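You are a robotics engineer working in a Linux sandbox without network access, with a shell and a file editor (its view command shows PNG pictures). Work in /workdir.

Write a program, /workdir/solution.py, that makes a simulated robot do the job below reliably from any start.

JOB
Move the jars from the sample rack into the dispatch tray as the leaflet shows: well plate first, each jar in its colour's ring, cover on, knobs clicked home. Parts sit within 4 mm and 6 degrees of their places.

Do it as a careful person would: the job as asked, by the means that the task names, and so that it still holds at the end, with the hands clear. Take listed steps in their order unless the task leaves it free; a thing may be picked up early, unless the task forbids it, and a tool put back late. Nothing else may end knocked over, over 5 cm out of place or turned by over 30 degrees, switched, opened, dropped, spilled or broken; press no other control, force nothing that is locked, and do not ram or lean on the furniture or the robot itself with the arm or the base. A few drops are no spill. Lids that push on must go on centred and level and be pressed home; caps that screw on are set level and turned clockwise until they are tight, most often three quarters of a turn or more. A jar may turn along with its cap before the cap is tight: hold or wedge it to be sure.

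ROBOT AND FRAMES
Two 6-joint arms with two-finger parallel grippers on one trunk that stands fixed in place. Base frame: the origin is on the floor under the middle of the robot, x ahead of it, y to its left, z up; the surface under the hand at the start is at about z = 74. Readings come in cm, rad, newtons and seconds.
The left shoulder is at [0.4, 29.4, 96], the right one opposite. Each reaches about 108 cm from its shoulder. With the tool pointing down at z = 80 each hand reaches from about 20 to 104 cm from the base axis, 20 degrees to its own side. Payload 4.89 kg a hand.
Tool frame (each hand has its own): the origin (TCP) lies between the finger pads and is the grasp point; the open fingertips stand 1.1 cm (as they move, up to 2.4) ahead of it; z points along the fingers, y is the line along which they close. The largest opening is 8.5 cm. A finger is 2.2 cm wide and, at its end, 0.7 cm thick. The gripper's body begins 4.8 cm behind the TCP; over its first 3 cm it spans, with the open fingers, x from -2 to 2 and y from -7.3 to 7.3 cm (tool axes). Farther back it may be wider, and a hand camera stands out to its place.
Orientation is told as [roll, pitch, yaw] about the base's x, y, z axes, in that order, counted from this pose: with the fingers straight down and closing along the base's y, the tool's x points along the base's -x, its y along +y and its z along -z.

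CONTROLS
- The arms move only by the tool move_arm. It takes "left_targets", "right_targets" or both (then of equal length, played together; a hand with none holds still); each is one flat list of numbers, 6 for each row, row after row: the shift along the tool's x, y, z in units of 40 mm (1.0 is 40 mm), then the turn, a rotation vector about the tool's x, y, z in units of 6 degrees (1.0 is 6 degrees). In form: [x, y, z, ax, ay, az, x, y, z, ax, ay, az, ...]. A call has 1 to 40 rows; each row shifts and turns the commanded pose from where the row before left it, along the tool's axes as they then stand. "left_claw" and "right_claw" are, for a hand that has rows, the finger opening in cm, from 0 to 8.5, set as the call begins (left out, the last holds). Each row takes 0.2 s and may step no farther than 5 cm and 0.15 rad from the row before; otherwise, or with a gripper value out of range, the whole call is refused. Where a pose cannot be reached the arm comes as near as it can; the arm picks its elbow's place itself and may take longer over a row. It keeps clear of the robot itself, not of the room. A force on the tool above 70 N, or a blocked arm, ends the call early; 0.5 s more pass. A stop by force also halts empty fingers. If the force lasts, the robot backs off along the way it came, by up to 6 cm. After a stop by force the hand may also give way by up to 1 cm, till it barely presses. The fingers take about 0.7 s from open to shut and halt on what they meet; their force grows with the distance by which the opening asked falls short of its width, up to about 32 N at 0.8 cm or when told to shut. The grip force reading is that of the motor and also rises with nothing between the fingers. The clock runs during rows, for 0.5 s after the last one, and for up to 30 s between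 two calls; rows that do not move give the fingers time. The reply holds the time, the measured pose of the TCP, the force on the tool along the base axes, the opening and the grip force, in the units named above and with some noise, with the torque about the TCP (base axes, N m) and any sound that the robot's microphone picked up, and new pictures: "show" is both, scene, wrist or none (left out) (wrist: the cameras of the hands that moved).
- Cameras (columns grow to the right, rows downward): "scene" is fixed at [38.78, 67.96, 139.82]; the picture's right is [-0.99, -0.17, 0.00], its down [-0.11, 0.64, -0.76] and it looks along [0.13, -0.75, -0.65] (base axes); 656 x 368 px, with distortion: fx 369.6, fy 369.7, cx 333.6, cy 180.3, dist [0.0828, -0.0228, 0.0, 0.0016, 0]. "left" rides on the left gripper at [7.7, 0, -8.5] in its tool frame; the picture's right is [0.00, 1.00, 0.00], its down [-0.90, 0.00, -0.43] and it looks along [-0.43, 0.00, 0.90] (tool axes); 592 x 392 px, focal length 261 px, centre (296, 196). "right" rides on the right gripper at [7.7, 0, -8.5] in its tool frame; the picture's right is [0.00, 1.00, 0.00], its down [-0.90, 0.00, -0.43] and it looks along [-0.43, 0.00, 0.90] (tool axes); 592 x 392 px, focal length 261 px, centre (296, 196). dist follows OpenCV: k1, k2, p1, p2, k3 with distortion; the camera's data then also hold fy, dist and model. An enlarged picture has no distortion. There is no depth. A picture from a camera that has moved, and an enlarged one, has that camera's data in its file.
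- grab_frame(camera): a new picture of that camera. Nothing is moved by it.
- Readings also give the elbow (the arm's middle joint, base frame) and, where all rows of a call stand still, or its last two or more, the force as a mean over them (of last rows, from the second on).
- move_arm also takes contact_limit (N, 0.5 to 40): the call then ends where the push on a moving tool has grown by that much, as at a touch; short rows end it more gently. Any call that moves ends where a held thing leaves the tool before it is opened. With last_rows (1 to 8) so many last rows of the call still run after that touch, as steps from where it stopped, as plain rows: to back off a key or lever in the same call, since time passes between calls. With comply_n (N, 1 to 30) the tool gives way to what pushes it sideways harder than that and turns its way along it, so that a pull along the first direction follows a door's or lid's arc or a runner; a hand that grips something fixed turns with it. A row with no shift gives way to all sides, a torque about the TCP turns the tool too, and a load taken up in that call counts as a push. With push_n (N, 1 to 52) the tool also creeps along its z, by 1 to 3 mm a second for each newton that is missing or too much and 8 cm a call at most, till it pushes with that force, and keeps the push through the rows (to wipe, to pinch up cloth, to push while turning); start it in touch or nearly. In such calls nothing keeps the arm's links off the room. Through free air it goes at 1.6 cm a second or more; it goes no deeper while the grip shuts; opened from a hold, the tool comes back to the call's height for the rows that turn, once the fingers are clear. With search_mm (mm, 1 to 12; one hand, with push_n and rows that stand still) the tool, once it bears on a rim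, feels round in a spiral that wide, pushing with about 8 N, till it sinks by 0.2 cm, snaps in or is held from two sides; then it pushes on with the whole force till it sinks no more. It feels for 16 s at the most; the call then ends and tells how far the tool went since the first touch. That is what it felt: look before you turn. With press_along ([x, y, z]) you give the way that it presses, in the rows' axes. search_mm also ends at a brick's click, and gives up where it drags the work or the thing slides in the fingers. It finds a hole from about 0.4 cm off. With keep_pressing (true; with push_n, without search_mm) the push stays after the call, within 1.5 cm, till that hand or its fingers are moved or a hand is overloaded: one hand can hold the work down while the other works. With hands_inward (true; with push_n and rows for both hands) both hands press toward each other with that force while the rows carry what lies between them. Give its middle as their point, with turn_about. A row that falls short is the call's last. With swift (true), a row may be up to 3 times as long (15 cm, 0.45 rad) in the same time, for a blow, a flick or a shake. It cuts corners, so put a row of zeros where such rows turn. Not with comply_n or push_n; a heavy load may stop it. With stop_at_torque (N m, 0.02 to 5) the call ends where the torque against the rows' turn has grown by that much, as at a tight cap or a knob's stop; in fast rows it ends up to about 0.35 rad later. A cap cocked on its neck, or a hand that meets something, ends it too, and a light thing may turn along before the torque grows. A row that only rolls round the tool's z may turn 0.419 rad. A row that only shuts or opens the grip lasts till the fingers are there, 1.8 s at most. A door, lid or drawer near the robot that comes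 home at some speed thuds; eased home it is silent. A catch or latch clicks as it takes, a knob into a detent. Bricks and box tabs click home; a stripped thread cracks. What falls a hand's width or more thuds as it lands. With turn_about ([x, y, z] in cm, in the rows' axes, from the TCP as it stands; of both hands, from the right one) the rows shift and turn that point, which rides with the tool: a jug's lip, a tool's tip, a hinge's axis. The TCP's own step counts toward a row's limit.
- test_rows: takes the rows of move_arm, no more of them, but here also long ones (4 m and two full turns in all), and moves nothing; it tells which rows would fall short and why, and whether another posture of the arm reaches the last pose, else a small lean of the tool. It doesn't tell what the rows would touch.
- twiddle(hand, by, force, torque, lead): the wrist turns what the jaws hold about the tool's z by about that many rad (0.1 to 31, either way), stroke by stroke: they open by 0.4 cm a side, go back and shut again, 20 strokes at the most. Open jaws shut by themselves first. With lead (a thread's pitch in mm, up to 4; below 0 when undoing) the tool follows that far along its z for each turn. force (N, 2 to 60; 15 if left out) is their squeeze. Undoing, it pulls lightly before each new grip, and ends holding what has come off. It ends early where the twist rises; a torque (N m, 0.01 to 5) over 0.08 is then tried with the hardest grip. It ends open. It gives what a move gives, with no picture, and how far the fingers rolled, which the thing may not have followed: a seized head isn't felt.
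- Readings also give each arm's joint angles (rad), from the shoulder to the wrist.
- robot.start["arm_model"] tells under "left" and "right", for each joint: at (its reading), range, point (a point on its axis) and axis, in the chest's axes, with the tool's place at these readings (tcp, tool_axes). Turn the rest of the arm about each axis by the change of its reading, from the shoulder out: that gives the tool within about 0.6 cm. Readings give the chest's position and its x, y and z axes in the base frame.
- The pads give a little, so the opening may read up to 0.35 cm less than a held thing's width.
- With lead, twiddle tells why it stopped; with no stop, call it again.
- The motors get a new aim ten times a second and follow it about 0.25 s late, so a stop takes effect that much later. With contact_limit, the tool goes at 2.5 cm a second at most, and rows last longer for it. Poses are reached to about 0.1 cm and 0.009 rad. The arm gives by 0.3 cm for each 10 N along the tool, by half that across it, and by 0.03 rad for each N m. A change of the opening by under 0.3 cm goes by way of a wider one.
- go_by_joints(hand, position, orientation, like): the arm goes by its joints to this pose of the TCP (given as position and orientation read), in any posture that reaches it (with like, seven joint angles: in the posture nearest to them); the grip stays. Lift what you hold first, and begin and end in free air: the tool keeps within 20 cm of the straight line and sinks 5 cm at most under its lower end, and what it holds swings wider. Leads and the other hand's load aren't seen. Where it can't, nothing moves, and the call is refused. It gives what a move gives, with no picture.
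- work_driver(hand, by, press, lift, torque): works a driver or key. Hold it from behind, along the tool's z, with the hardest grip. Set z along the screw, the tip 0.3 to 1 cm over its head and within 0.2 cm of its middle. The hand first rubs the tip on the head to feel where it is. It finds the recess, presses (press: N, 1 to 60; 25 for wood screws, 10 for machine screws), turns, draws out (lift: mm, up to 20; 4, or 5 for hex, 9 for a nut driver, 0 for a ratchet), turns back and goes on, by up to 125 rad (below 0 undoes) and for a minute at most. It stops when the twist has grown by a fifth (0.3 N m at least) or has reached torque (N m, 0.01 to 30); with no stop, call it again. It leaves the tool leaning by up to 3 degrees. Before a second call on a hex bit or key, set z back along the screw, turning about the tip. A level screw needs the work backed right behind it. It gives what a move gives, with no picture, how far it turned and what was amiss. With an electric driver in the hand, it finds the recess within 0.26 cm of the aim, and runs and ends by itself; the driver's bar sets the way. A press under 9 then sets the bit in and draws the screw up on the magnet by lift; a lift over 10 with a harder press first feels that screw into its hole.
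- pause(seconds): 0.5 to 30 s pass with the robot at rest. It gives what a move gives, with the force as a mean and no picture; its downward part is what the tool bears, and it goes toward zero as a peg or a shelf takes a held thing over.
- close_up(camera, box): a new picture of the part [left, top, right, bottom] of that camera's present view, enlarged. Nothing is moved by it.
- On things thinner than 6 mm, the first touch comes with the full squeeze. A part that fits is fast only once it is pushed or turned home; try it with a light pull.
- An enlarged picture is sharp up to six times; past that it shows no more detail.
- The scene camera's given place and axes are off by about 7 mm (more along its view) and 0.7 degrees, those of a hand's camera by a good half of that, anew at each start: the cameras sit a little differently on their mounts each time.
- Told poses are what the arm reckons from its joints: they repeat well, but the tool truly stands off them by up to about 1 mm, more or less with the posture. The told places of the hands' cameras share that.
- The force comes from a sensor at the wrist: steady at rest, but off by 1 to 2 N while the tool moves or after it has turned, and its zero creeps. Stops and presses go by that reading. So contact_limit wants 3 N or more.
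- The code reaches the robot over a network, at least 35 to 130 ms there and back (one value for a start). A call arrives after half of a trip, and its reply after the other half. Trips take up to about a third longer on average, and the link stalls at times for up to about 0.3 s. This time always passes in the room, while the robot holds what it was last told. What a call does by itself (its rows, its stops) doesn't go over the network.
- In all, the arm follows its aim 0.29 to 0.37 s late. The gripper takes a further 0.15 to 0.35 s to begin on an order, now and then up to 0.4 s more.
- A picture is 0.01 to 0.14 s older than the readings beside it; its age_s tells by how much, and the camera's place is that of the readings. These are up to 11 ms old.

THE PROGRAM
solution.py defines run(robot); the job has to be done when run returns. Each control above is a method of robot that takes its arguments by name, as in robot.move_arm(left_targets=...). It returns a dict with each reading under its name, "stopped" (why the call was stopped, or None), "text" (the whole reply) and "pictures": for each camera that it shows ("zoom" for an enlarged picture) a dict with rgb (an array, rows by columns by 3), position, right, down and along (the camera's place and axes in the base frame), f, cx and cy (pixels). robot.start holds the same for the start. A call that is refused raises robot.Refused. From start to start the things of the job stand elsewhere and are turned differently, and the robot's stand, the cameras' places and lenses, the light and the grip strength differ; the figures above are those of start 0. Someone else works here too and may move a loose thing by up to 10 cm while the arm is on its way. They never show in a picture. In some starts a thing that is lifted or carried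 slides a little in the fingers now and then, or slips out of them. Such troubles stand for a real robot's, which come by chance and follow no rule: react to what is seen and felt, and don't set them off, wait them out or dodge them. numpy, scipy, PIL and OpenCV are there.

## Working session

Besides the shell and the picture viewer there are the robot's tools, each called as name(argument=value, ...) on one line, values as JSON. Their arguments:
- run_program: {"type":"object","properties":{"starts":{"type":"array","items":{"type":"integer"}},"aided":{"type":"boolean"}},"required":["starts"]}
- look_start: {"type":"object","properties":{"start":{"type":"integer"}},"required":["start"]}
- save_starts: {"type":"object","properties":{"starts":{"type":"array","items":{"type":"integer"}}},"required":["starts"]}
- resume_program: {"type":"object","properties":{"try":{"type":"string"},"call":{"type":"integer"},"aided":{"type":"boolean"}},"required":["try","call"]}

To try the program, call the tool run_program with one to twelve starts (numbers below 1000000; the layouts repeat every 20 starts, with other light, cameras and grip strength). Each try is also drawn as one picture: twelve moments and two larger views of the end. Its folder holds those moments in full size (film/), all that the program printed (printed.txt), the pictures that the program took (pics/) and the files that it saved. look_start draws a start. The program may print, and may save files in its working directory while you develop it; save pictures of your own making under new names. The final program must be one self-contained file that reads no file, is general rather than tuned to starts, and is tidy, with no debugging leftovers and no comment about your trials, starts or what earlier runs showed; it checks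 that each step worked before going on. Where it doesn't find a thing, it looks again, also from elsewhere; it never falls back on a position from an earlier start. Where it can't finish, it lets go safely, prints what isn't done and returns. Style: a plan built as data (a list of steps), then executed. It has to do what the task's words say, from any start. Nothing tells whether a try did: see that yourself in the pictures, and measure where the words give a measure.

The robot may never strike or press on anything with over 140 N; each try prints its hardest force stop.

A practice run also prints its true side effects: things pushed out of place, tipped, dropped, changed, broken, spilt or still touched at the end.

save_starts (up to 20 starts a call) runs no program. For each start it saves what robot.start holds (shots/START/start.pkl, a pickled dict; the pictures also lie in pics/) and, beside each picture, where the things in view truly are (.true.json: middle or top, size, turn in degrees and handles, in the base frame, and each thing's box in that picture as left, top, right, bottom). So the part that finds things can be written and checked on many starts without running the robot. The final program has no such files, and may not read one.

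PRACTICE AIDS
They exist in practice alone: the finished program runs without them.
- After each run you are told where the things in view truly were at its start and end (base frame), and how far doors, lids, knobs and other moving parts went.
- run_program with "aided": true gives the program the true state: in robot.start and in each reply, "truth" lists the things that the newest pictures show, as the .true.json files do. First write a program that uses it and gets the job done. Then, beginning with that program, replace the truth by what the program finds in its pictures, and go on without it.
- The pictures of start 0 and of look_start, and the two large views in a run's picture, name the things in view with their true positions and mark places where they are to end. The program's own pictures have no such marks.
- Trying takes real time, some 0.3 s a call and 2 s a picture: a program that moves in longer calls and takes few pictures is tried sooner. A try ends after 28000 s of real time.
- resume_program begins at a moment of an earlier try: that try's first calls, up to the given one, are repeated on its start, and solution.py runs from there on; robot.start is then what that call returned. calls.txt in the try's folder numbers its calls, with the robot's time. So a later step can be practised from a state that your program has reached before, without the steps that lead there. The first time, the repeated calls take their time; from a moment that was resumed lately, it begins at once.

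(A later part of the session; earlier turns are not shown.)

```bash
cd /workdir && cat src/f_job.py
```

```text
# ---------------------------------------------------------------- getting about and looking

SURVEY_HEIGHT = 34.0
SURVEY_TURNS = (0.0, 1.2, -1.2)
SURVEY_PLACES = {"left": [(40, 28), (62, 30), (76, 20), (58, 2), (36, 0)],
                 "right": [(38, -16), (60, -14), (81, -15)]}
PICTURE_AIMS = np.array([(0.5, 0.36), (0.5, 0.2), (0.3, 0.28), (0.7, 0.28), (0.5, 0.48)])
CALIBRATION_STATIONS = [(12, 26, 0), (0, 26, 0), (0, 9.5, 0), (0, 9.5, np.pi), (0, 26, np.pi)]


def crowding(room):
    """A cost that grows as obstacles come near."""
    return np.exp(-np.clip(room, -3, 20) / 0.7).sum(1)


def headroom(balls):
    """For each pose's balls, their height over the table."""
    return (balls[..., 2] - balls[..., 3]).min(1)


class Worker:
    """Both hands at the table: moving among the things, and finding them."""

    def __init__(self, robot):
        self.table = Table()
        self.left, self.right = self.hands = Hand(robot, "left"), Hand(robot, "right")
        self.overviews = {}  # each hand's latest pictures of its side of the table

    def other(self, hand):
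        return self.right if hand is self.left else self.left

    def nearest(self, thing):
        """The hand that is best placed to look for a thing."""
        return min((hand for hand in self.hands if hand.calibrated),
                   key=lambda hand: max(hand.distance(thing.pose), 62) + 8 * hand.parked)

    def effort(self, hand, poses):
        """A cost for going to each pose and standing there; infinite if it is out of reach."""
        now, then = hand.posture(hand.aim[None]), hand.posture(poses)
        cost = (0.1 * np.abs(then.spin - now.spin) + 0.04 * np.abs(then.spin)
                + 0.3 * length(poses[:, :3, 2] - hand.aim[:3, 2]) + 0.5 * ramp(then.slack, 3, 0)
                + 1.5 * length(poses[:, :2, 2]))
        return np.where(then.slack > 0, cost, np.inf)

    def route(self, hand, goal):
        """Up, across and down to the goal, as low as clears everything; None if nothing does."""
        def along(way):
            return np.concatenate([way[:1], *(hand.line(*leg, 1.5) for leg in zip(way, way[1:]))])

        def room(way):
            poses = along(way)
            balls = hand.balls(poses, hand.width, with_load=True)
            gaps = np.minimum(self.table.room(balls, [hand.held]).min(1), headroom(balls))
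            return np.where(hand.posture(poses).slack > -0.6, gaps, -np.inf)

        def ways_up(pose):
            yield 0, [pose]
            for rise, back in ((3, 0), (7, 0), (12, 0), (20, 0), (30, 0), (7, 15), (14, 25)):
                way = [pose, raised(pose, rise)]
                if back:
                    way.append(frame(back * hand.inward(pose) + 6 * UP) @ way[-1])
                gaps = room(way)
                if gaps.min() > min(gaps[0] - 0.3, 0.2) or gaps[0] < 0.2 < gaps[-1]:
                    yield rise + 2 * back, way[1:]

        def across(start, end):
            poses = along([start, end])
            if hand.posture(poses).slack.min() > 0:
                return []
            middle = poses[len(poses) // 2]
            return [frame(-8 * hand.inward(middle)) @ middle]  # round the shoulder

        best, most = None, 0.3
        for (_, out), (_, back) in sorted(product(ways_up(hand.aim), ways_up(goal)),
                                          key=lambda pair: pair[0][0] + pair[1][0]):
            bend = across(out[-1], back[-1])
            gap = room([out[-1], *bend, back[-1]]).min()
            if gap > most:
                best, most = [*out, *bend, *back[::-1], goal], gap
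            if gap > 1.5:
                break
        return best

    def go(self, hand, goal):
        way = self.route(hand, goal)
        if way is None:
            raise Trouble(f"the {hand.side} hand has no clear way")
        hand.move(*way)

    def park(self, hand):
        if not hand.parked:
            self.go(hand, hand.rest)

    def travel(self, hand, goal):
        self.park(self.other(hand))
        self.go(hand, goal)

    def viewpoints(self, hand, thing, landmarks, heights, earlier):
        """Clear poses that aim the camera at landmarks, best first, and how many of them each shows."""
        middle = landmarks.mean(0)
        aims = hand.lens.rays(hand.lens.size * PICTURE_AIMS)
        poses, costs = [], []
        for turn, tilt, aim, height in product(range(12), (0, -0.35, 0.3), range(len(aims)), heights):
            yaw = heading(hand.aim @ FINGERS_DOWN) + turn * np.pi / 6
            tool = frame(yaw=yaw, pitch=tilt) @ FINGERS_DOWN
            camera = tool @ CAMERA_MOUNT
            ray = camera[:3, :3] @ aims[aim]
            tool[:3, 3] = middle + ray * height / ray[2] - camera[:3, 3]
            novelty = min((length(unit(middle - view.eye) - ray) for view in earlier), default=0)
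            poses.append(tool)
            costs.append(0.03 * aim + 0.01 * height - 2.5 * novelty)
        poses = np.array(poses)
        costs = costs + self.effort(hand, poses)
        for index in np.argsort(costs)[:np.isfinite(costs).sum()]:
            balls = hand.balls(poses[index, None], hand.width, with_load=True)
            if self.table.room(balls, [hand.held]).min() > 3 and balls[..., 2].min() > 8:
                screens = self.table.screens(hand, thing, poses[index])
                yield poses[index], hand.sight(poses[index]).shows(landmarks, screens).mean()

    def face(self, hand, thing, landmarks, heights, earlier=()):
        """Go where the camera sees the landmarks well, from another side than the earlier views."""
        best, most = None, 0.3
        for pose, shown in self.viewpoints(hand, thing, landmarks, heights, earlier):
            if shown > most + 0.03:
                best, most = pose, shown
            if most > 0.85:
                break
        if best is None:
            raise Trouble(f"the {hand.side} hand cannot get a view of the {thing.name}")
        self.travel(hand, best)

    def look_at(self, hand, thing, heights=(24, 32), earlier=()):
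        self.face(hand, thing, thing.landmarks(), heights, earlier)
        return hand.look()

    def overview(self, hand, turn=0.0):
        """Pictures of a hand's side of the table, from above everything on it."""
        views = []
        for place in SURVEY_PLACES[hand.side]:
            self.travel(hand, frame((*place, SURVEY_HEIGHT), turn) @ FINGERS_DOWN)
            views.append(hand.look())
        self.overviews[hand] = views
        return views

    def survey(self, hands, wanted, turns=SURVEY_TURNS):
        """Look over the table, from other sides too, till the wanted things are found."""
        for turn in turns:
            views = [view for hand in hands for view in self.overview(hand, turn)]
            loose = [thing for thing in self.table.things
                     if thing in wanted or not thing.packed
                     and thing not in (self.table.leaflet, self.left.held, self.right.held)]
            found = self.table.take_stock(views, loose)
            self.table.carve_cloth(sum(self.overviews.values(), []), afresh=True)
            wanted = [thing for thing in wanted if thing not in found]
            if not wanted:
                return views
        raise Trouble("not found: " + ", ".join(thing.name for thing in wanted))

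    def find(self, hand, thing):
        """Look for a thing round its last place, and failing that all over the table."""
        thing.lost = True
        if thing.pose is not None:
            thing.pose = level(thing.pose)
            view = self.look_at(hand, thing, (30,) if thing in self.table.small else (40, 32))
            if self.table.take_stock([view], [thing], self.table.screens(hand, thing, view.tool)):
                return
        helpers = [self.other(hand)] * (self.other(hand).calibrated and not hand.held)
        thing.fallen = bool(thing.shape.grip)
        self.survey([hand, *helpers], [thing], SURVEY_TURNS[:1] if thing.fallen else SURVEY_TURNS)
        thing.fallen = False

    def places_of(self, thing):
        """Spots where a small thing's colour shows: round its last place, then all over the table."""
        if thing.pose is not None:
            hand, views = self.nearest(thing), []
            for _ in range(3):
                self.face(hand, thing, at_height(thing.pose[None, :2, 3], 4), (30,), views)
                views.append(hand.look())
            yield from self.table.blobs(views, thing)
        views = [view for hand in self.hands if hand.calibrated for view in self.overview(hand)]
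        yield from self.table.blobs(views, thing)

    def find_fallen(self, thing):
        """Find a small thing whichever way it lies, by looking at it closely from several sides."""
        margin = 1 + 2 * thing.shape.solids[0].half[2]
        for spot in self.places_of(thing):
            thing.pose = frame(spot)
            hand, views = self.nearest(thing), []
            for _ in range(4):
                self.face(hand, thing, spot[None] + UP, (20, 27), views)
                views.append(hand.zoom(spot[None], margin))
            pose, share = attitude(views, thing.shape, spot)
            if share > 0.72 and self.table.vacant(thing, pose):
                return self.table.put(thing, pose)
        raise Trouble(f"not found: {thing.name}")

    def find_leaning(self, thing):
        """Find a flat part that may have come to rest on other things."""
        hand, views = self.nearest(thing), []
        thing.pose = level(thing.pose)
        for _ in range(4):
            views.append(self.look_at(hand, thing, (38, 32), views))
            result = leaning_fit(views[-1], thing.shape)
            if result and result.support > 0.72 and result.shown > 0.7:
                return self.table.put(thing, result.pose)
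        self.find(hand, thing)

    def measure(self, hand, view, thing, freedom=None, guess=None):
        """A thing's exact pose if the picture shows it about where expected, else None."""
        shape, screens = thing.shape, self.table.screens(hand, thing, view.tool)
        freedom = freedom_of(shape) if freedom is None else freedom
        result = best_fit(view, shape, thing.pose if guess is None else guess, freedom, screens)
        if result.support < 0.7 or result.doubt((0, 0, 0)) > 0.1:
            return None
        if colour_match(view, shape, result.pose, screens) < 0.7:
            return None
        return result.pose

    def calibration_poses(self, hand):
        """Poses over the plate: a half turn apart, both near and far, and one to the side."""
        plate, offers = self.table.plate, []
        roomward = hand.inward(plate.pose) * (1 if hand.distance(plate.pose) > 55 else -1)
        for shift, yaw in product((0, 4, 8, 12, 16), np.radians(range(0, 360, 15))):
            pivot = plate.pose[:3, 3] + shift * roomward
            poses = np.array([frame(pivot + aside * roomward + height * UP, yaw + turn) @ FINGERS_DOWN
                              for aside, height, turn in CALIBRATION_STATIONS])
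            posture = hand.posture(poses)
            if posture.slack.min() > 0.5 and self.table.room(hand.balls(poses, hand.width), []).min() > 2:
                shown = min(hand.sight(pose).shows(plate.landmarks()).mean() for pose in poses)
                turning = np.abs(np.diff([*hand.posture(hand.aim[None]).spin, *posture.spin])).sum()
                offers.append((shown - 0.01 * shift - 0.02 * turning, poses))
        if not offers:
            raise Trouble(f"the {hand.side} hand cannot get views of the well plate")
        return max(offers, key=lambda offer: offer[0])[1]

    def calibrate(self, hand):
        """Learn from the plate's rings how the camera sits on its mount."""
        plate, shots = self.table.plate, []
        rings = at_height(np.array([*WELLS.values()]), PLATE_TOP)
        for pose in self.calibration_poses(hand):
            self.travel(hand, pose)
            view = hand.zoom(plate.landmarks(), 2.0)
            result = fit(view, PLATE, plate.pose, freedom_of(PLATE, 1, 0.05), 0.35)
            for guess in search(view, PLATE, base=plate.pose[2, 3]) if result.support < 0.9 else []:
                result = fit(view, PLATE, guess, freedom_of(PLATE, 1, 0.05), 0.35)
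            if result.support < 0.75 or result.shown < 0.4:
                plate.lost = True
                raise Trouble("the well plate is no longer where it was")
            centres = placed(result.pose, rings)
            shots.append((view, view.pixels(centres), view.shows(centres)))

        def misfit(unknown):
            centres = placed(plate.pose @ frame((*unknown[6:8], 0), unknown[8]), rings)
            errors = []
            for view, pixels, shown in shots:
                sight = Sight(view.lens, view.tool @ CAMERA_MOUNT @ motion(unknown), None, None)
                errors.append((sight.pixels(centres) - pixels)[shown] * sight.pixel_size(centres))
            return np.concatenate(errors).ravel()

        solution = least_squares(misfit, np.zeros(9), x_scale="jac")
        if solution.fun.std() > 0.06:
            plate.lost = True
            raise Trouble(f"the {hand.side} camera's views of the well plate disagree")
        hand.mount_error, hand.calibrated = motion(solution.x), True
        plate.pose = plate.pose @ frame((*solution.x[6:8], 0), solution.x[8])
```

```bash
cd /workdir && cat src/g_job.py src/h_plan.py
```

```text
# ---------------------------------------------------------------- taking and placing

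DETOUR = 6.0  # the cost of setting a thing down and taking it anew
STEEPEST = np.radians([-38, 54])  # that the hand can lean, either way, to set a thing down


def grasp_at(grip, yaw, tilt):
    """The tool's pose in the frame of the part that it holds."""
    corner = grip.depth * np.cos(tilt) + 1.1 * abs(np.sin(tilt))
    pads = frame((0, 0, max(grip.height, corner + 0.25)), yaw, tilt)
    return pads @ FINGERS_DOWN @ frame((0, 0, grip.depth - fingertip(grip.width)))


def resting(shape, hold):
    """The table's pose in the tool's frame once a held part is down, as upright as it can be put."""
    tilt = np.arctan2(hold[0, 2], -hold[2, 2])
    ground = motion(np.r_[0, 0, 0, (tilt - np.clip(tilt, *STEEPEST)) * hold[1, :3]])
    return hold @ ground @ frame(UP * (shape.solids[0].points() @ ground[:3, 2]).min())


class Seat(NamedTuple):
    """Where a thing is to end: at an offset from the tray, or from the plate in it."""
    base: Thing
    offset: tuple
    entry: float  # the height over it at which the thing begins to go in

    @property
    def pose(self):
        return self.base.pose @ frame(self.offset)


class Handler(Worker):
    """Taking things up and putting them in their places."""

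    def best_of(self, hand, poses, opening, without, costs=0.0):
        """The roomiest and easiest of these poses to come down to, and its cost."""
        costs = costs + self.effort(hand, poses)
        costs[hand.posture(raised(poses, 9)).slack < 0] = np.inf
        if apart(hand.aim, poses[0]) < 7:  # once there, turn only for a clear gain
            costs += [not close(hand.aim, pose, np.inf, 0.15) for pose in poses]
        usable = np.isfinite(costs)
        if not usable.any():
            return poses[0], np.inf
        there, above = (hand.balls(raised(poses[usable], rise), opening) for rise in (0, 4))
        room = np.minimum(self.table.room(there, without), self.table.room(above, without))
        clear = (room.min(1) > 0.05) & (headroom(there) > 0)
        costs[usable] += np.where(clear, 2 * crowding(room), np.inf)
        return poses[costs.argmin()], costs.min()

    def grasp_for(self, hand, thing):
        grip = thing.shape.grip
        poses = [thing.pose @ grasp_at(grip, yaw, tilt) for tilt in grip.tilts for yaw in grip.yaws]
        return self.best_of(hand, np.array(poses), grip.opening, [thing])

    def rescue_for(self, hand, thing):
        """A grasp of a small thing that lies anyhow, from as near to its top as may be."""
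        grip, tilted = thing.shape.grip, lean(thing.pose)
        grip = grip if tilted < 2.3 else grip._replace(height=0.6)
        poses, costs = [], []
        for slope, side, share in product(grip.tilts, (-1, 1), (1, 0.5, -0.25)):
            tilt, depth = wrapped(side * (tilted + slope)), grip.depth
            if np.sin(tilted) > 0.4:
                depth = (grip.width / 2 - 0.25 - 1.1 * abs(np.sin(slope))) / np.cos(slope)
            grasp = grasp_at(grip._replace(depth=share * depth), 0, tilt)
            for pose in thing.pose @ motion(np.outer(grip.yaws, np.r_[0, 0, 0, UP])) @ grasp:
                if pose[2, 2] < -0.75 and abs(pose[2, 1]) < 0.3:
                    poses.append(pose)
                    costs.append(5 * abs(tilt - np.clip(tilt, *STEEPEST)) + 3 * abs(pose[2, 1])
                                 + 2 * (1 - share) ** 2)
        return self.best_of(hand, np.array(poses), grip.opening, [thing], np.array(costs))

    def delivery_for(self, hand, thing, hold, seat):
        yaws = np.arange(0, 2 * np.pi - 0.01, thing.shape.period or np.radians(5))
        poses = np.array([seat @ frame(yaw=yaw) @ inverse(hold) for yaw in yaws])
        beneath = [self.table.tray] * (thing not in self.table.jars.values())
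        return self.best_of(hand, poses, thing.shape.grip.opening, [thing, *beneath])

    def approach(self, hand, thing):
        """Go over a thing and see exactly where it is; gives the pose in which to grasp it."""
        table, grip = self.table, thing.shape.grip
        for _ in range(5):
            if thing.lost:
                self.find(hand, thing)
            planned, cost = self.grasp_for(hand, thing)
            if cost == np.inf:
                break
            rise = max(grip.depth + 3, 9.5 - planned[2, 3])
            self.travel(hand, raised(planned, rise))
            view = hand.look()
            if thing in table.small:
                thing.lost = True
                nearby = [other for other in table.small if other.pose is not None
                          and not other.packed and apart(other.pose, thing.pose) < 18]
                table.take_stock([view], sorted(nearby, key=lambda other: other is not thing))
                pose = None if thing.lost else self.measure(
                    hand, hand.zoom(thing.landmarks(), 1.0), thing, freedom_of(thing.shape, 0.5))
            else:
                freedom = None if thing.pose[2, 3] == 0 else freedom_of(thing.shape, 0.5, 0.05)
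                pose = self.measure(hand, view, thing, freedom)
            if pose is None:
                thing.lost = True
                continue
            table.put(thing, pose)
            table.carve_cloth([view])
            grasp, cost = self.grasp_for(hand, thing)
            if cost < np.inf and close(planned, grasp, 2, 0.3):
                hand.move(raised(grasp, rise), frame((grip.depth + 1) * pose[:3, 2]) @ grasp, stride=2)
                return grasp
        thing.fallen = True
        raise Trouble(f"the {thing.name} could not be approached")

    def pick(self, hand, thing):
        hand.set_opening(thing.shape.grip.opening)
        if hand.feel_to(self.approach(hand, thing)) > 0.4:
            raise Trouble(f"the fingers met something above the {thing.name}")
        view = self.close_view(hand, thing, thing.pose)
        result = fit(view, thing.shape, thing.pose, freedom_of(thing.shape, 0.2), 0.3)
        if result.support < 0.65 or not close(result.pose, thing.pose, 0.5, 0.1):
            thing.lost = True
            raise Trouble(f"the {thing.name} is no longer between the fingers")
        thing.pose = result.pose
        self.lift(hand, thing)

    def lift(self, hand, thing):
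        grip = thing.shape.grip
        hand.set_opening(grip.width - 1.2)
        if not -0.6 < hand.width - grip.width < 0.3:
            raise Trouble(f"the fingers did not close on the {thing.name}")
        hand.held, hand.hold, thing.packed = thing, inverse(hand.pose) @ thing.pose, False
        hand.hold[1, 3], hand.snapped = 0, False
        hand.move(raised(hand.aim, 2.5), stride=1)

    def close_view(self, hand, thing, pose):
        return hand.zoom(thing.landmarks(pose), 1.4) if thing in self.table.small else hand.look()

    def check_grip(self, hand):
        """See how the held thing sits in the fingers now."""
        thing, guess = hand.held, hand.pose @ hand.hold
        view = self.close_view(hand, thing, guess)
        posts = self.table.tray.solids()[1:]
        result = best_fit(view, thing.shape, guess, freedom_of(thing.shape, 1, 0.1), posts)
        if result.support < (0.4 if close(result.pose, guess, 0.25, 0.05) else 0.65):
            raise Trouble(f"the {thing.name} is not seen in the fingers")
        hand.hold = inverse(view.tool) @ result.pose

    def let_go(self, hand):
        thing = hand.held
        pose = hand.pose @ hand.hold
        self.table.put(thing, level(pose, pose[2, 3]))
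        hand.held = None
        hand.set_opening(thing.shape.grip.opening)
        hand.move(raised(hand.aim, 5), stride=1.5)

    def set_down(self, hand):
        """Put the held thing on the table: a small one on a bare spot, a large one where it was.

        With no way to such a place, it is let down onto whatever lies beneath it.
        """
        thing = hand.held
        spots = self.table.bare_spots(thing, hand.pose) if thing in self.table.small else [thing.home]
        for spot in spots:
            goal, cost = self.delivery_for(hand, thing, resting(thing.shape, hand.hold), spot)
            if cost < (np.inf if spot is spots[-1] else DETOUR) and self.route(hand, raised(goal, 3)):
                self.travel(hand, raised(goal, 3))
                break
        else:
            goal, thing.fallen = raised(hand.aim, -(hand.aim @ hand.hold)[2, 3]), True
        hand.feel_to(raised(goal, -0.4), 4)
        self.let_go(hand)

    def handiest(self, choose, thing):
        """The hand that can best take a thing, with its grasp and cost as choose() gives them."""
        offers = [(hand, *choose(hand, thing)) for hand in self.hands if hand.calibrated]
        return min(offers, key=lambda offer: offer[2] + 1.5 * offer[0].parked)

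    def make_room(self, thing):
        """Set aside the nearest small thing that crowds this one; tells whether there was any."""
        middle = thing.solids()[0].pose
        others = [other for other in self.table.small
                  if other is not thing and not (other.lost or other.fallen)
                  and not (other.packed and self.table.cover.packed) and apart(other.pose, middle) < 9]
        for other in sorted(others, key=lambda other: apart(other.pose, middle)):
            hand, _, cost = self.handiest(self.grasp_for, other)
            if cost < np.inf:
                self.pick(hand, other)
                self.set_down(hand)
                return True
        return False

    def stand_up(self, thing):
        """Take a small thing from where it has fallen and put it on the table, more upright."""
        hand, grasp, cost = self.handiest(self.rescue_for, thing)
        if cost > DETOUR and self.make_room(thing):
            return
        if cost == np.inf:
            raise Trouble(f"neither hand can get at the fallen {thing.name}")
        hand.set_opening(thing.shape.grip.opening)
        self.travel(hand, raised(grasp, 4.5))
        if hand.feel_to(grasp, 4) > 0.8:
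            raise Trouble(f"the fingers met something above the {thing.name}")
        self.lift(hand, thing)
        self.set_down(hand)

    def retrieve(self, thing):
        """Find a thing that has fallen, and see to it that it can be taken in the usual way."""
        for _ in range(5):
            thing.lost = True
            if thing in self.table.small:
                self.find_fallen(thing)
            else:
                self.find_leaning(thing)
            if thing not in self.table.small or standing(thing.pose):
                thing.fallen = False
                return
            self.stand_up(thing)
        raise Trouble(f"the {thing.name} could not be stood up")

    def fetch(self, thing, seat):
        """Take a thing in a hand that can bring it to its seat, by way of the table if need be."""
        def cost(hand):
            grasp, taking = self.grasp_for(hand, thing)
            placing = self.delivery_for(hand, thing, inverse(grasp) @ thing.pose, seat.pose)[1]
            return taking + min(placing, DETOUR) + 0.4 * hand.parked

        hands = [hand for hand in self.hands if hand.calibrated]
        for _ in range(3):
            if thing.fallen:
                self.retrieve(thing)
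            elif thing.lost:
                self.find(self.nearest(thing), thing)
            hand = min(hands, key=cost)
            self.pick(hand, thing)
            if self.delivery_for(hand, thing, hand.hold, seat.pose)[1] < DETOUR:
                return hand
            self.set_down(hand)
        raise Trouble(f"neither hand can bring the {thing.name} to its place")

    def locate_tray(self, hand, earlier=()):
        """Measure the tray's pose, and that of the plate in it, from where they show well."""
        tray, plate, views = self.table.tray, self.table.plate, list(earlier)
        for _ in range(3):
            if tray.lost:
                self.find(hand, tray)
            views.append(self.look_at(hand, tray, earlier=views))
            pose = self.measure(hand, views[-1], tray)
            if pose is not None:
                self.table.put(tray, pose)
                pose = self.measure(hand, views[-1], plate) if plate.packed else None
                plate.pose = plate.pose if pose is None else pose
                return views[-1]
            tray.lost = True
        raise Trouble("the dispatch tray could not be measured")

    def tray_in_place(self, hand, view, part):
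        """Tell whether the tray, or the plate in it, is still where it was, and refine its pose."""
        screens = self.table.screens(hand, part, view.tool)
        result = fit(view, part.shape, part.pose, [0.05, 0.05, 0, 0, 0, 0.004], 0.3, screens)
        if result.support > 0.7:
            part.pose = result.pose
        return result.support > 0.7

    def line_up(self, hand, seat):
        """Bring the held thing over its seat; gives the tool's pose with it seated."""
        def goal():
            pose, cost = self.delivery_for(hand, thing, hand.hold, seat.pose)
            if cost == np.inf:
                raise Trouble(f"the {hand.side} hand cannot bring the {thing.name} to its place")
            return pose

        thing, rise = hand.held, POST_TOP + 2 - seat.pose[2, 3]
        aside = frame((-5 * (thing is self.table.plate), 0, 0))  # to see past the plate
        for _ in range(4):
            planned = goal()
            self.travel(hand, raised(planned, rise) @ aside)
            if not self.tray_in_place(hand, hand.look(), seat.base):
                self.locate_tray(hand)
                continue
            self.check_grip(hand)
            if close(planned, goal(), 1.5, 0.3):
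                return goal()
        raise Trouble(f"the {thing.name} could not be lined up")

    def is_home(self, hand, seat):
        """Whether the held thing has snapped into its seat or is seen to be right down in it."""
        if not hand.snapped:
            self.check_grip(hand)
        return hand.snapped or (hand.pose @ hand.hold)[2, 3] - seat.pose[2, 3] < 0.28

    def insert(self, thing, seat):
        """Take a thing and let it down into its seat."""
        hand = self.fetch(thing, seat)
        goal = self.line_up(hand, seat)
        hand.move(raised(goal, hand.pose[2, 3] - goal[2, 3]), raised(goal, seat.entry + 0.6), stride=2)
        if hand.feel_to(raised(goal, -0.3), 6) > 0.45 or not self.is_home(hand, seat):
            hand.press(8, search=4)
            if not self.is_home(hand, seat):
                raise Trouble(f"the {thing.name} did not go home")
        if thing in self.table.knobs:
            hand.click_home()
            thing.packed = True
        self.let_go(hand)
        if not thing.packed:
            self.confirm(hand, thing, seat,
                         hand.look() if thing in self.table.small else self.locate_tray(hand))

    def confirm(self, hand, thing, seat, view):
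        """Make sure, from other sides if this view does not show it, that a thing is in its seat."""
        views = [view]
        for attempt in range(3):
            if attempt:
                views.append(self.locate_tray(hand, views))
            pose = self.measure(hand, views[-1], thing, guess=seat.pose)
            if (pose is not None and self.tray_in_place(hand, views[-1], seat.base)
                    and apart(pose, seat.pose) < 0.35):
                thing.pose, thing.packed = pose, True
                return
        thing.packed, thing.fallen = False, True
        raise Trouble(f"the {thing.name} is not seen in its place")


# ---------------------------------------------------------------- the steps

class Job(Handler):
    """The steps of the packing; each raises Trouble unless it sees that it has worked."""

    def get_ready(self):
        table, hand = self.table, self.left
        for each in self.hands:
            each.move(raised(each.aim, max(SURVEY_HEIGHT - each.aim[2, 3], 0)))
        self.survey([hand], [table.leaflet, table.tray, table.plate])
        self.calibrate(hand)
        self.overviews[hand] = [hand.develop(view.picture, view.fingers) for view in self.overviews[hand]]
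        table.take_stock(self.overviews[hand], [thing for thing in table.things if thing is not table.plate])

    def seat_plate(self):
        self.locate_tray(self.left)
        self.insert(self.table.plate, Seat(self.table.tray, (0, 0, TRAY_FLOOR), POST_TOP - TRAY_FLOOR))

    def find_the_rest(self):
        if not self.right.calibrated:
            self.calibrate(self.right)
        self.survey([self.right], [thing for thing in self.table.small if thing.lost])

    def well(self, colour):
        return Seat(self.table.plate, (*WELLS[colour], 0), PLATE_TOP)

    def seat_jar(self, colour):
        self.insert(self.table.jars[colour], self.well(colour))

    def check_jars(self):
        for colour, jar in self.table.jars.items():
            if not jar.packed:
                self.seat_jar(colour)
        view = self.locate_tray(self.left)
        for colour, jar in self.table.jars.items():
            self.confirm(self.left, jar, self.well(colour), view)

    def seat_cover(self):
        self.locate_tray(self.left)
        seat = Seat(self.table.tray, (0, 0, POST_SHOULDER), POST_TOP - POST_SHOULDER)
        self.insert(self.table.cover, seat)

    def seat_knob(self, end):
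        height, knobs = POST_SHOULDER + COVER_SHEET, self.table.knobs
        seat = Seat(self.table.tray, (end * POST_X, 0, height), POST_TOP - height)
        if not any(knob.packed and apart(knob.pose, seat.pose) < 2 for knob in knobs):
            self.insert(next(knob for knob in knobs if not knob.packed), seat)

    def free_hands(self):
        for hand in self.hands:
            if hand.held:
                self.set_down(hand)

    def stand_clear(self):
        for hand in self.hands:
            self.park(hand)


# ---------------------------------------------------------------- the plan

class Step(NamedTuple):
    title: str
    action: Callable
    arguments: tuple = ()


PLAN = [
    Step("find the tray and the well plate", Job.get_ready),
    Step("set the well plate into the tray", Job.seat_plate),
    Step("find the jars and the knobs", Job.find_the_rest),
    *[Step(f"set the {colour} jar into its ring", Job.seat_jar, (colour,)) for colour in WELLS],
    Step("see every jar in its ring", Job.check_jars),
    Step("put the cover on", Job.seat_cover),
    Step("click the first knob home", Job.seat_knob, (-1,)),
    Step("click the second knob home", Job.seat_knob, (1,)),
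    Step("take the hands away", Job.stand_clear),
]
ATTEMPTS = 4


def carry_out(step, job, robot):
    """Try a step, with empty hands each time, till it works; tells whether it did."""
    for _ in range(ATTEMPTS):
        try:
            job.free_hands()
            step.action(job, *step.arguments)
            return True
        except (Trouble, robot.Refused) as trouble:
            print(f"While trying to {step.title}: {trouble}.")
    return False


def run(robot):
    job = Job(robot)
    for index, step in enumerate(PLAN):
        if not carry_out(step, job, robot):
            carry_out(PLAN[-1], job, robot)
            print("Not done: " + "; ".join(step.title for step in PLAN[index:-1]) + ".")
            return
    print("The tray is packed.")
```

```bash
cd /workdir && cat dev/tail.py dev/lib.py dev/k3.py dev/ed.py dev/lg.sh dev/x3.py; ls; ls dev; ls tries* runs* 2>/dev/null | head -80
```

```text
# ---- debugging tail (development only)
import pickle as _pk, time as _time, traceback as _tb, functools as _ft
np.set_printoptions(precision=3, suppress=True, linewidth=200)
_run = run
_LOG = open("log.txt", "w")
def _p(*a):
    _LOG.write(" ".join(str(x) for x in a) + "\n"); _LOG.flush()
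_print = print
def print(*a):
    _p("PRINT", *a); _print(*[str(x)[:110] for x in a])
def _ps(T):
    if T is None: return None
    if T[2, 2] < -0.2: T = T @ FINGERS_DOWN
    return "[%.2f %.2f %.2f | r%.1f p%.1f y%.1f]" % (*T[:3, 3], *Rotation.from_matrix(T[:3, :3]).as_euler("xyz", degrees=True))
def _fmt(x):
    if isinstance(x, Hand): return x.side
    if isinstance(x, Thing): return x.name
    if isinstance(x, Fit): return "Fit(%s sup %.2f shown %.2f doubt %.3f)" % (_ps(x.pose), x.support, x.shown, x.doubt((0, 0, 0)))
    if isinstance(x, np.ndarray) and x.shape == (4, 4): return _ps(x)
    if isinstance(x, (float, np.floating)): return "%.2f" % x
    if isinstance(x, View): return "view#%s" % x.picture.get("n")
    if isinstance(x, (Shape, Solid, Job, Table, Seat)) or callable(x): return ""
    if isinstance(x, (list, tuple)): return "(" + ",".join(s for s in map(_fmt, x) if s) + ")"
    return str(x)[:80]
_depth = [0]
def _trace(cls, name, both=False):
    if not hasattr(cls, name): return
    f = getattr(cls, name)
    def g(*a, **k):
        if both: _p("  " * _depth[0] + ">", name, _fmt(a))
        _depth[0] += 1
        try:
            r = f(*a, **k)
        except Trouble as e:
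            _depth[0] -= 1; _p("  " * _depth[0] + "!", name, e); raise
        _depth[0] -= 1
        if not both or r is not None: _p("  " * _depth[0] + "<", name, "" if both else _fmt(a), "->", _fmt(r))
        if name == "calibrate": _p("   mount", step_between(np.eye(4), a[1].mount_error), _ps(a[0].table.plate.pose))
        if name == "check_grip": _p("   hold", a[1].hold[:3, 3], a[1].hold[:3, 2], "width", a[1].width)
        if name == "take_stock":
            for t in r: _p("      ", t.name, _ps(t.pose), _R.err(t))
        return r
    setattr(cls, name, g)
for _n in "survey find calibrate pick check_grip locate_tray line_up let_go fetch insert look_at set_down stand_up retrieve find_fallen find_leaning lower press_home verify seated approach confirm shortfall".split(): _trace(Job, _n, True)
for _n in "grasp_for rescue_for".split(): _trace(Job, _n)
_trace(Table, "take_stock", True)
_fit = fit
def fit(*a, **k):
    r = _fit(*a, **k)
    if _tb.extract_stack()[-2].name not in ("sightings", "<genexpr>"): _p("  " * _depth[0] + "  fit", _fmt(a[0]), _fmt(r), "moved", step_between(a[2], r.pose))
    return r
_best = best_fit
def best_fit(*a, **k):
    r = _best(*a, **k)
    _p("  " * _depth[0] + "  bestfit", _fmt(a[0]), _fmt(r), "moved", step_between(a[2], r.pose))
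    return r
_att = attitude
def attitude(*a):
    r = _att(*a); _p("  " * _depth[0] + "  attitude", _fmt(a[0]), a[2], "-> middle", placed(r[0], a[1].solids[0].pose[:3, 3]), "axis", r[0][:3, 2], "lean %.0f share %.2f" % (np.degrees(lean(r[0])), r[1])); return r
def _state(job):
    return dict(things=[(t.pose, t.lost, t.packed) for t in job.table.things], hands=[dict({k: v for k, v in vars(h).items() if k not in ("robot", "held", "lens")}, held=h.held and job.table.things.index(h.held)) for h in job.hands])
def _resume(robot, folder, call):
    rec = _pk.load(open("/workdir/runs/%s/rec.pkl" % folder, "rb"))
    robot.start = dict(robot.start, pictures=rec["start"]["pictures"], arm_model=rec["start"]["arm_model"]); robot.n = call
    job = Job(robot); st = rec["states"][call]
    for t, x in zip(job.table.things, st["things"]): t.pose, t.lost, t.packed = x
    for h, x in zip(job.hands, st["hands"]):
        vars(h).update(x); h.held = None if x["held"] is None else job.table.things[x["held"]]
    job.table.cloth = rec["cloth"]
    for t in job.table.things:
        if not t.lost: job.table.put(t, t.pose)
    return job
class _Robot:
    def __init__(s, robot):
        s.r = robot; s.start = robot.start; s.Refused = robot.Refused; s.truth = robot.start.get("truth"); s.n = 0; s.pics = []; s.job = None; s.states = {}
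    def err(s, t):
        if not s.truth: return ""
        key = t.name.split()[0]
        c = [np.r_[x["centre"][:2], x["foot_top_z"][0] - 74] - t.pose[:3, 3] for x in s.truth if key in x["name"] and "foot_top_z" in x]
        return "truth-est %s" % min(c, key=length) if c else ""
    def __getattr__(s, name):
        def call(**k):
            s.states[s.n] = _state(s.job)
            r = getattr(s.r, name)(**k); s.n += 1
            side = "left" if "left_targets" in k or k.get("camera") == "left" else "right"
            if name == "move_arm":
                extra = [l for l in r["text"].split("\n") if not l.startswith(("left_", "right_", "chest", "time_s", "left joints", "right joints", "stopped in"))]
                _p("  " * _depth[0] + "  #%d t%.1f" % (s.n, r["time_s"]), side, len(k[side + "_targets"]) // 6, {a: b for a, b in k.items() if "targets" not in a and "along" not in a} or "", r[side + "_position"], r[side + "_orientation"], "F", r[side + "_force"], "w", r[side + "_gripper_width"], r[side + "_gripper_force"], "STOP " + r["stopped"].split(";")[0] if r["stopped"] else "", extra or "")
            if r.get("truth"):
                old = s.truth; s.truth = r["truth"]
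                for x in s.truth:
                    if not any(x["name"] == y["name"] and length(np.subtract(x["centre"], y["centre"])) < 0.05 and x.get("tilt") == y.get("tilt") for y in old):
                        rel = ""
                        if name == "move_arm":
                            T = frame(r[side + "_position"], *r[side + "_orientation"][::-1]) @ FINGERS_DOWN
                            rel = placed(inverse(T), x["centre"]).round(2)
                        _p("  " * _depth[0] + "      TRUE", x["name"], x["centre"], "yaw", x.get("yaw"), "tilt", x.get("tilt"), "in tool", rel)
            for p in r["pictures"].values():
                p["n"] = s.n
                h = getattr(s.job, side)
                s.pics.append(dict({a: b for a, b in p.items() if a != "rgb"}, png=cv2.imencode(".png", p["rgb"], [cv2.IMWRITE_PNG_COMPRESSION, 1])[1], side=side, kind=name, truth=s.truth, width=h.width, held=h.held and h.held.name, hold=h.hold,
                                   things=[(t.name, t.pose, t.lost, t.packed) for t in s.job.table.things], by=[f.name for f in _tb.extract_stack() if f.name != "g"][-7:-1]))
            return r
        return call
_carry = carry_out
def carry_out(step, job, robot):
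    _p("==", step.title); return _carry(step, job, robot)
_init = Job.__init__
def _init2(s, robot):
    _R.job = s; _init(s, robot)
Job.__init__ = _init2
def run(robot):
    global _R
    _R = _Robot(robot)
    try:
        _run(_R)
    except Exception:
        _p(_tb.format_exc()); _print(_tb.format_exc()[-900:])
    finally:
        _pk.dump(dict(pics=_R.pics, states={**_R.states, _R.n: _state(_R.job)}, start=_R.start, cloth=_R.job.table.cloth, cal={h.side: (h.mount_error, 74.0) for h in _R.job.hands}), open("rec.pkl", "wb"))
        _print("cpu %.0f s, %d pictures" % (_time.process_time(), len(_R.pics)))
import sys,glob,json,pickle,time
sys.path.insert(0,'/workdir/dev')
from mont import mont
import types
S=types.ModuleType('S');sys.modules['S']=S
exec(compile(''.join(open(f).read() for f in sorted(glob.glob('/workdir/src/*.py'))),'sol','exec'),S.__dict__)
from S import *
np.set_printoptions(precision=3,suppress=True,linewidth=160)
def mkview(pic,m=np.zeros(6),opening=8.5,white=None,table=74.):
    told=raised(camera_pose(pic),-table)
    return View(pic,told@motion(m),told@inverse(CAMERA_MOUNT),finger_balls(opening),white)
def truth_poses(things):
    out={}
    for t in things:
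        n=t['name']
        if 'yaw' not in t: continue
        T=frame((*t['centre'][:2],t['foot_top_z'][0]-74),np.radians(t['yaw']))
        k={'dispatch tray':'tray','well plate':'plate','jar cover':'cover','sample rack':'rack','leaflet':'leaflet','press knob':'knob'}.get(n,n.split()[0])
        if k=='leaflet': T=T@frame((0,-9.65,0))
        out.setdefault(k,[]).append(T)
    return out
def bgr(v): return (v.rgb*v.white).clip(0,255).astype(np.uint8)[...,::-1].copy()
def load_rec(path):
    r=pickle.load(open(path+'/rec.pkl','rb'))
    for p in r['pics']: p['rgb']=cv2.imdecode(p['png'],cv2.IMREAD_COLOR)
    return r
def draw_fit(v,shape,pose,img=None,col=(0,0,255),scale=1):
    img=bgr(v) if img is None else img
    if scale!=1 and img.shape[1]==v.lens.size[0]: img=cv2.resize(img,None,fx=scale,fy=scale,interpolation=cv2.INTER_CUBIC)
    pts=silhouette(v,shape.outline,pose)[0] if shape.outline else placed(pose,np.concatenate([at_height(p.points,p.height) for p in shape.patches]))
    for x,y in (v.pixels(pts)+0.5)*scale-0.5:
        if 0<=x<img.shape[1]-1 and 0<=y<img.shape[0]-1: img[int(round(y)),int(round(x))]=col
    return img
class FakeRobot:
    def __init__(s,start): s.start=start
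def job_at(rec,call=None):
    job=Job(FakeRobot(rec['start'])); st=rec['states'][call or max(rec['states'])]
    for t,x in zip(job.table.things,st['things']): t.pose,t.lost,t.packed=x
    for h,x in zip(job.hands,st['hands']):
        vars(h).update(x); h.held=None if x['held'] is None else job.table.things[x['held']]
    job.table.cloth=rec['cloth']; return job
def view_of(rec,n):
    p=[p for p in rec['pics'] if p['n']==n][0]
    white=None
    if p['kind']=='close_up': white=rec['states'][n]['hands'][p['side']=='right']['white']
    return mkview(p,step_between(np.eye(4),rec['cal'][p['side']][0]),p['width'],white)
def show_fit(v,shape,pose,scale=2,win=0.3):
    img=cv2.resize(bgr(v),None,fx=scale,fy=scale,interpolation=cv2.INTER_CUBIC)
    pts,ac=silhouette(v,shape.outline,pose); sh=v.shows(pts)
    tol=max(1.2*v.pixel_size(pts),0.05)
    off,st=edge_offsets(v,pts,ac,shape.outline.contrast,max(win,2.2*tol))
    for (x,y),o,s,k in zip((v.pixels(pts)+0.5)*scale-0.5,off,st,sh):
        if k: cv2.circle(img,(int(round(x)),int(round(y))),1,(0,255,0) if abs(o)<tol and s>0.12 else (0,0,255) if s>0.12 else (255,0,0),-1)
    return img,off,st,sh
"""tray fit support at the true pose in all pictures used for the tray"""
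from lib import *
ims=[];lab=[]
for run in sys.argv[1:]:
    rec=load_rec('/workdir/runs/'+run); out=[]; bad=0
    for p in rec['pics']:
        st={n:(P,l,k) for n,P,l,k in p['things']}
        kind='L' if 'locate_tray' in p['by'] and 'find' not in p['by'] else 'u' if p['by'][-2]=='line_up' and 'jar' not in p['held'] else None
        if not kind or len(out)>13: continue
        v=view_of(rec,p['n']); job=job_at(rec,p['n']-1); h=getattr(job,p['side'])
        true=truth_poses(p['truth'])['tray'][0]; sc=job.table.screens(h,job.table.tray,v.tool)
        r=fit(v,TRAY,true,freedom_of(TRAY),0.3,sc); cm=colour_match(v,TRAY,r.pose,sc)
        out.append('%s%s %.2f/%.2f'%(kind,'c'*st['cover'][2],r.support,cm))
        if (r.support<0.72 or cm<0.72 and kind=='L') and bad<2:
            bad+=1; ims.append(show_fit(v,TRAY,r.pose,2,0.15)[0]); lab.append('%s %d %.2f/%.2f'%(run,p['n'],r.support,cm))
    print(run,' '.join(out))
if ims: mont(ims[:6],2,'/workdir/view/a.png',0.75,lab)
def sub(f,a,b):
    import glob
    f=glob.glob('/workdir/src/'+f+'*')[0] if '/' not in f else f
    s=open(f).read(); assert s.count(a)==1,(f,a,s.count(a)); open(f,'w').write(s.replace(a,b))
def cut(f,a,b,new):
    import glob
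    f=glob.glob('/workdir/src/'+f+'*')[0]; s=open(f).read(); i=s.index(a); j=s.index(b,i) if b else len(s)
    open(f,'w').write(s[:i]+new+s[j:])
# usage: lg.sh run pattern before after [nth]
f=/workdir/runs/$1/log.txt
grep -vE "truth-est|^ +(leaflet|sample rack|cover|knob|[a-z]+ jar) \[" $f | sed -E 's/^ +/ /' > /tmp/lg.txt
n=$(grep -nE "$2" /tmp/lg.txt | sed -n "${5:-1}p" | cut -d: -f1)
s=$((n-$3)); [ $s -lt 1 ] && s=1
sed -n "${s},$((n+$4))p" /tmp/lg.txt | cut -c1-${W:-190}
def _run(robot):
    job = _resume(robot, "018_start20", 170); T = job.table; J = T.jars
    for t in [J[c] for c in "red pink black green yellow".split()] + T.knobs:
        t.lost = t.fallen = True
    for t in [J[c] for c in "green black yellow".split()] + T.knobs:
        _p("== retrieve", t.name)
        try:
            job.free_hands(); job.retrieve(t)
        except Trouble as e: print(t.name, e)
__pycache__
dev
pics
runs
shots
solution.py
src
start0
view
base.py
build.sh
d1.py
d2.py
d3.py
d4.py
d5.py
d6.py
d7.py
ed.py
k1.py
k2.py
k3.py
k4.py
lg.sh
lib.py
m0.npy
m1.py
m2.py
m3.py
m4.py
mont.py
r1.py
r2.py
r3.py
r4.py
r5.py
r6.py
r7.py
rows.pkl
t1.py
t2.py
tail.py
v0.py
x1.py
x2.py
x3.py
runs:
002_start0
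003_start0
006_start4
007_start4
008_start4
009_start3
009_start4
010_start4
011_start3
011_start4
011_start5
011_start6
012_start10
012_start8
013_start8
014_start8
015_start8
016_start1
016_start12
016_start2
016_start20
016_start7
016_start9
017_start20
018_start20
019_start20
020_start20
021_start21
021_start27
021_start29
021_start32
022_start40
022_start42
022_start51
022_start53
022_start54
022_start55
022_start56
022_start57
```

```bash
cd /workdir/dev && python3 k3.py 022_start53 022_start40 022_start42 022_start54 022_start56 022_start51 022_start55 022_start57
```

```text
022_start53 L 0.95/0.98 u 1.00/1.00 L 0.97/0.97 L 0.95/0.98 L 0.95/0.98 u 0.86/0.81 L 0.63/0.72 L 0.98/0.92 L 0.98/0.47 L 0.76/0.63 L 0.64/0.73 L 0.62/0.71 L 0.97/0.60 L 0.74/0.44
022_start40 L 0.98/0.99 u 0.98/1.00 L 0.97/0.97 L 0.98/0.96 L 0.98/0.96 u 0.91/0.57 L 0.56/0.44 L 0.98/0.91 uc 0.97/0.92 uc 0.37/0.51 Lc 0.54/0.45 uc 0.94/0.91
022_start42 L 0.97/0.97 u 1.00/1.00 L 0.98/0.94 L 0.92/0.95 L 0.92/0.95 u 0.82/0.22 L 0.80/0.20 L 0.70/0.73 uc 0.96/0.28 uc 1.00/0.90
022_start54 L 0.96/0.98 u 1.00/0.00 L 0.98/0.96 L 0.97/0.99 L 0.96/0.99 u 0.87/0.81 L 0.96/0.74 uc 0.93/0.74 uc 0.82/0.82
022_start56 L 0.97/0.98 u 0.98/0.00 L 0.98/0.96 L 1.00/0.97 L 1.00/0.97 u 0.86/0.81 L 0.83/0.74 uc 0.63/0.84 uc 0.96/0.59 uc 0.94/0.91
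022_start51 L 0.97/0.96 u 1.00/0.92 L 0.98/0.89 L 0.97/0.97 L 0.97/0.97 u 0.87/0.81 L 0.92/0.73 uc 0.99/0.91 uc 0.91/0.58
022_start55 L 0.96/0.99 u 1.00/0.00 L 0.97/0.98 L 0.99/0.97 L 0.98/0.97 u 0.86/0.81 L 0.86/0.72 uc 0.97/0.73 uc 0.90/0.56
022_start57 L 0.96/0.98 u 1.00/0.00 L 0.97/0.98 L 0.96/0.95 L 0.97/0.97 u 0.87/0.81 L 0.96/0.74 uc 0.73/0.50 uc 0.93/0.93
```

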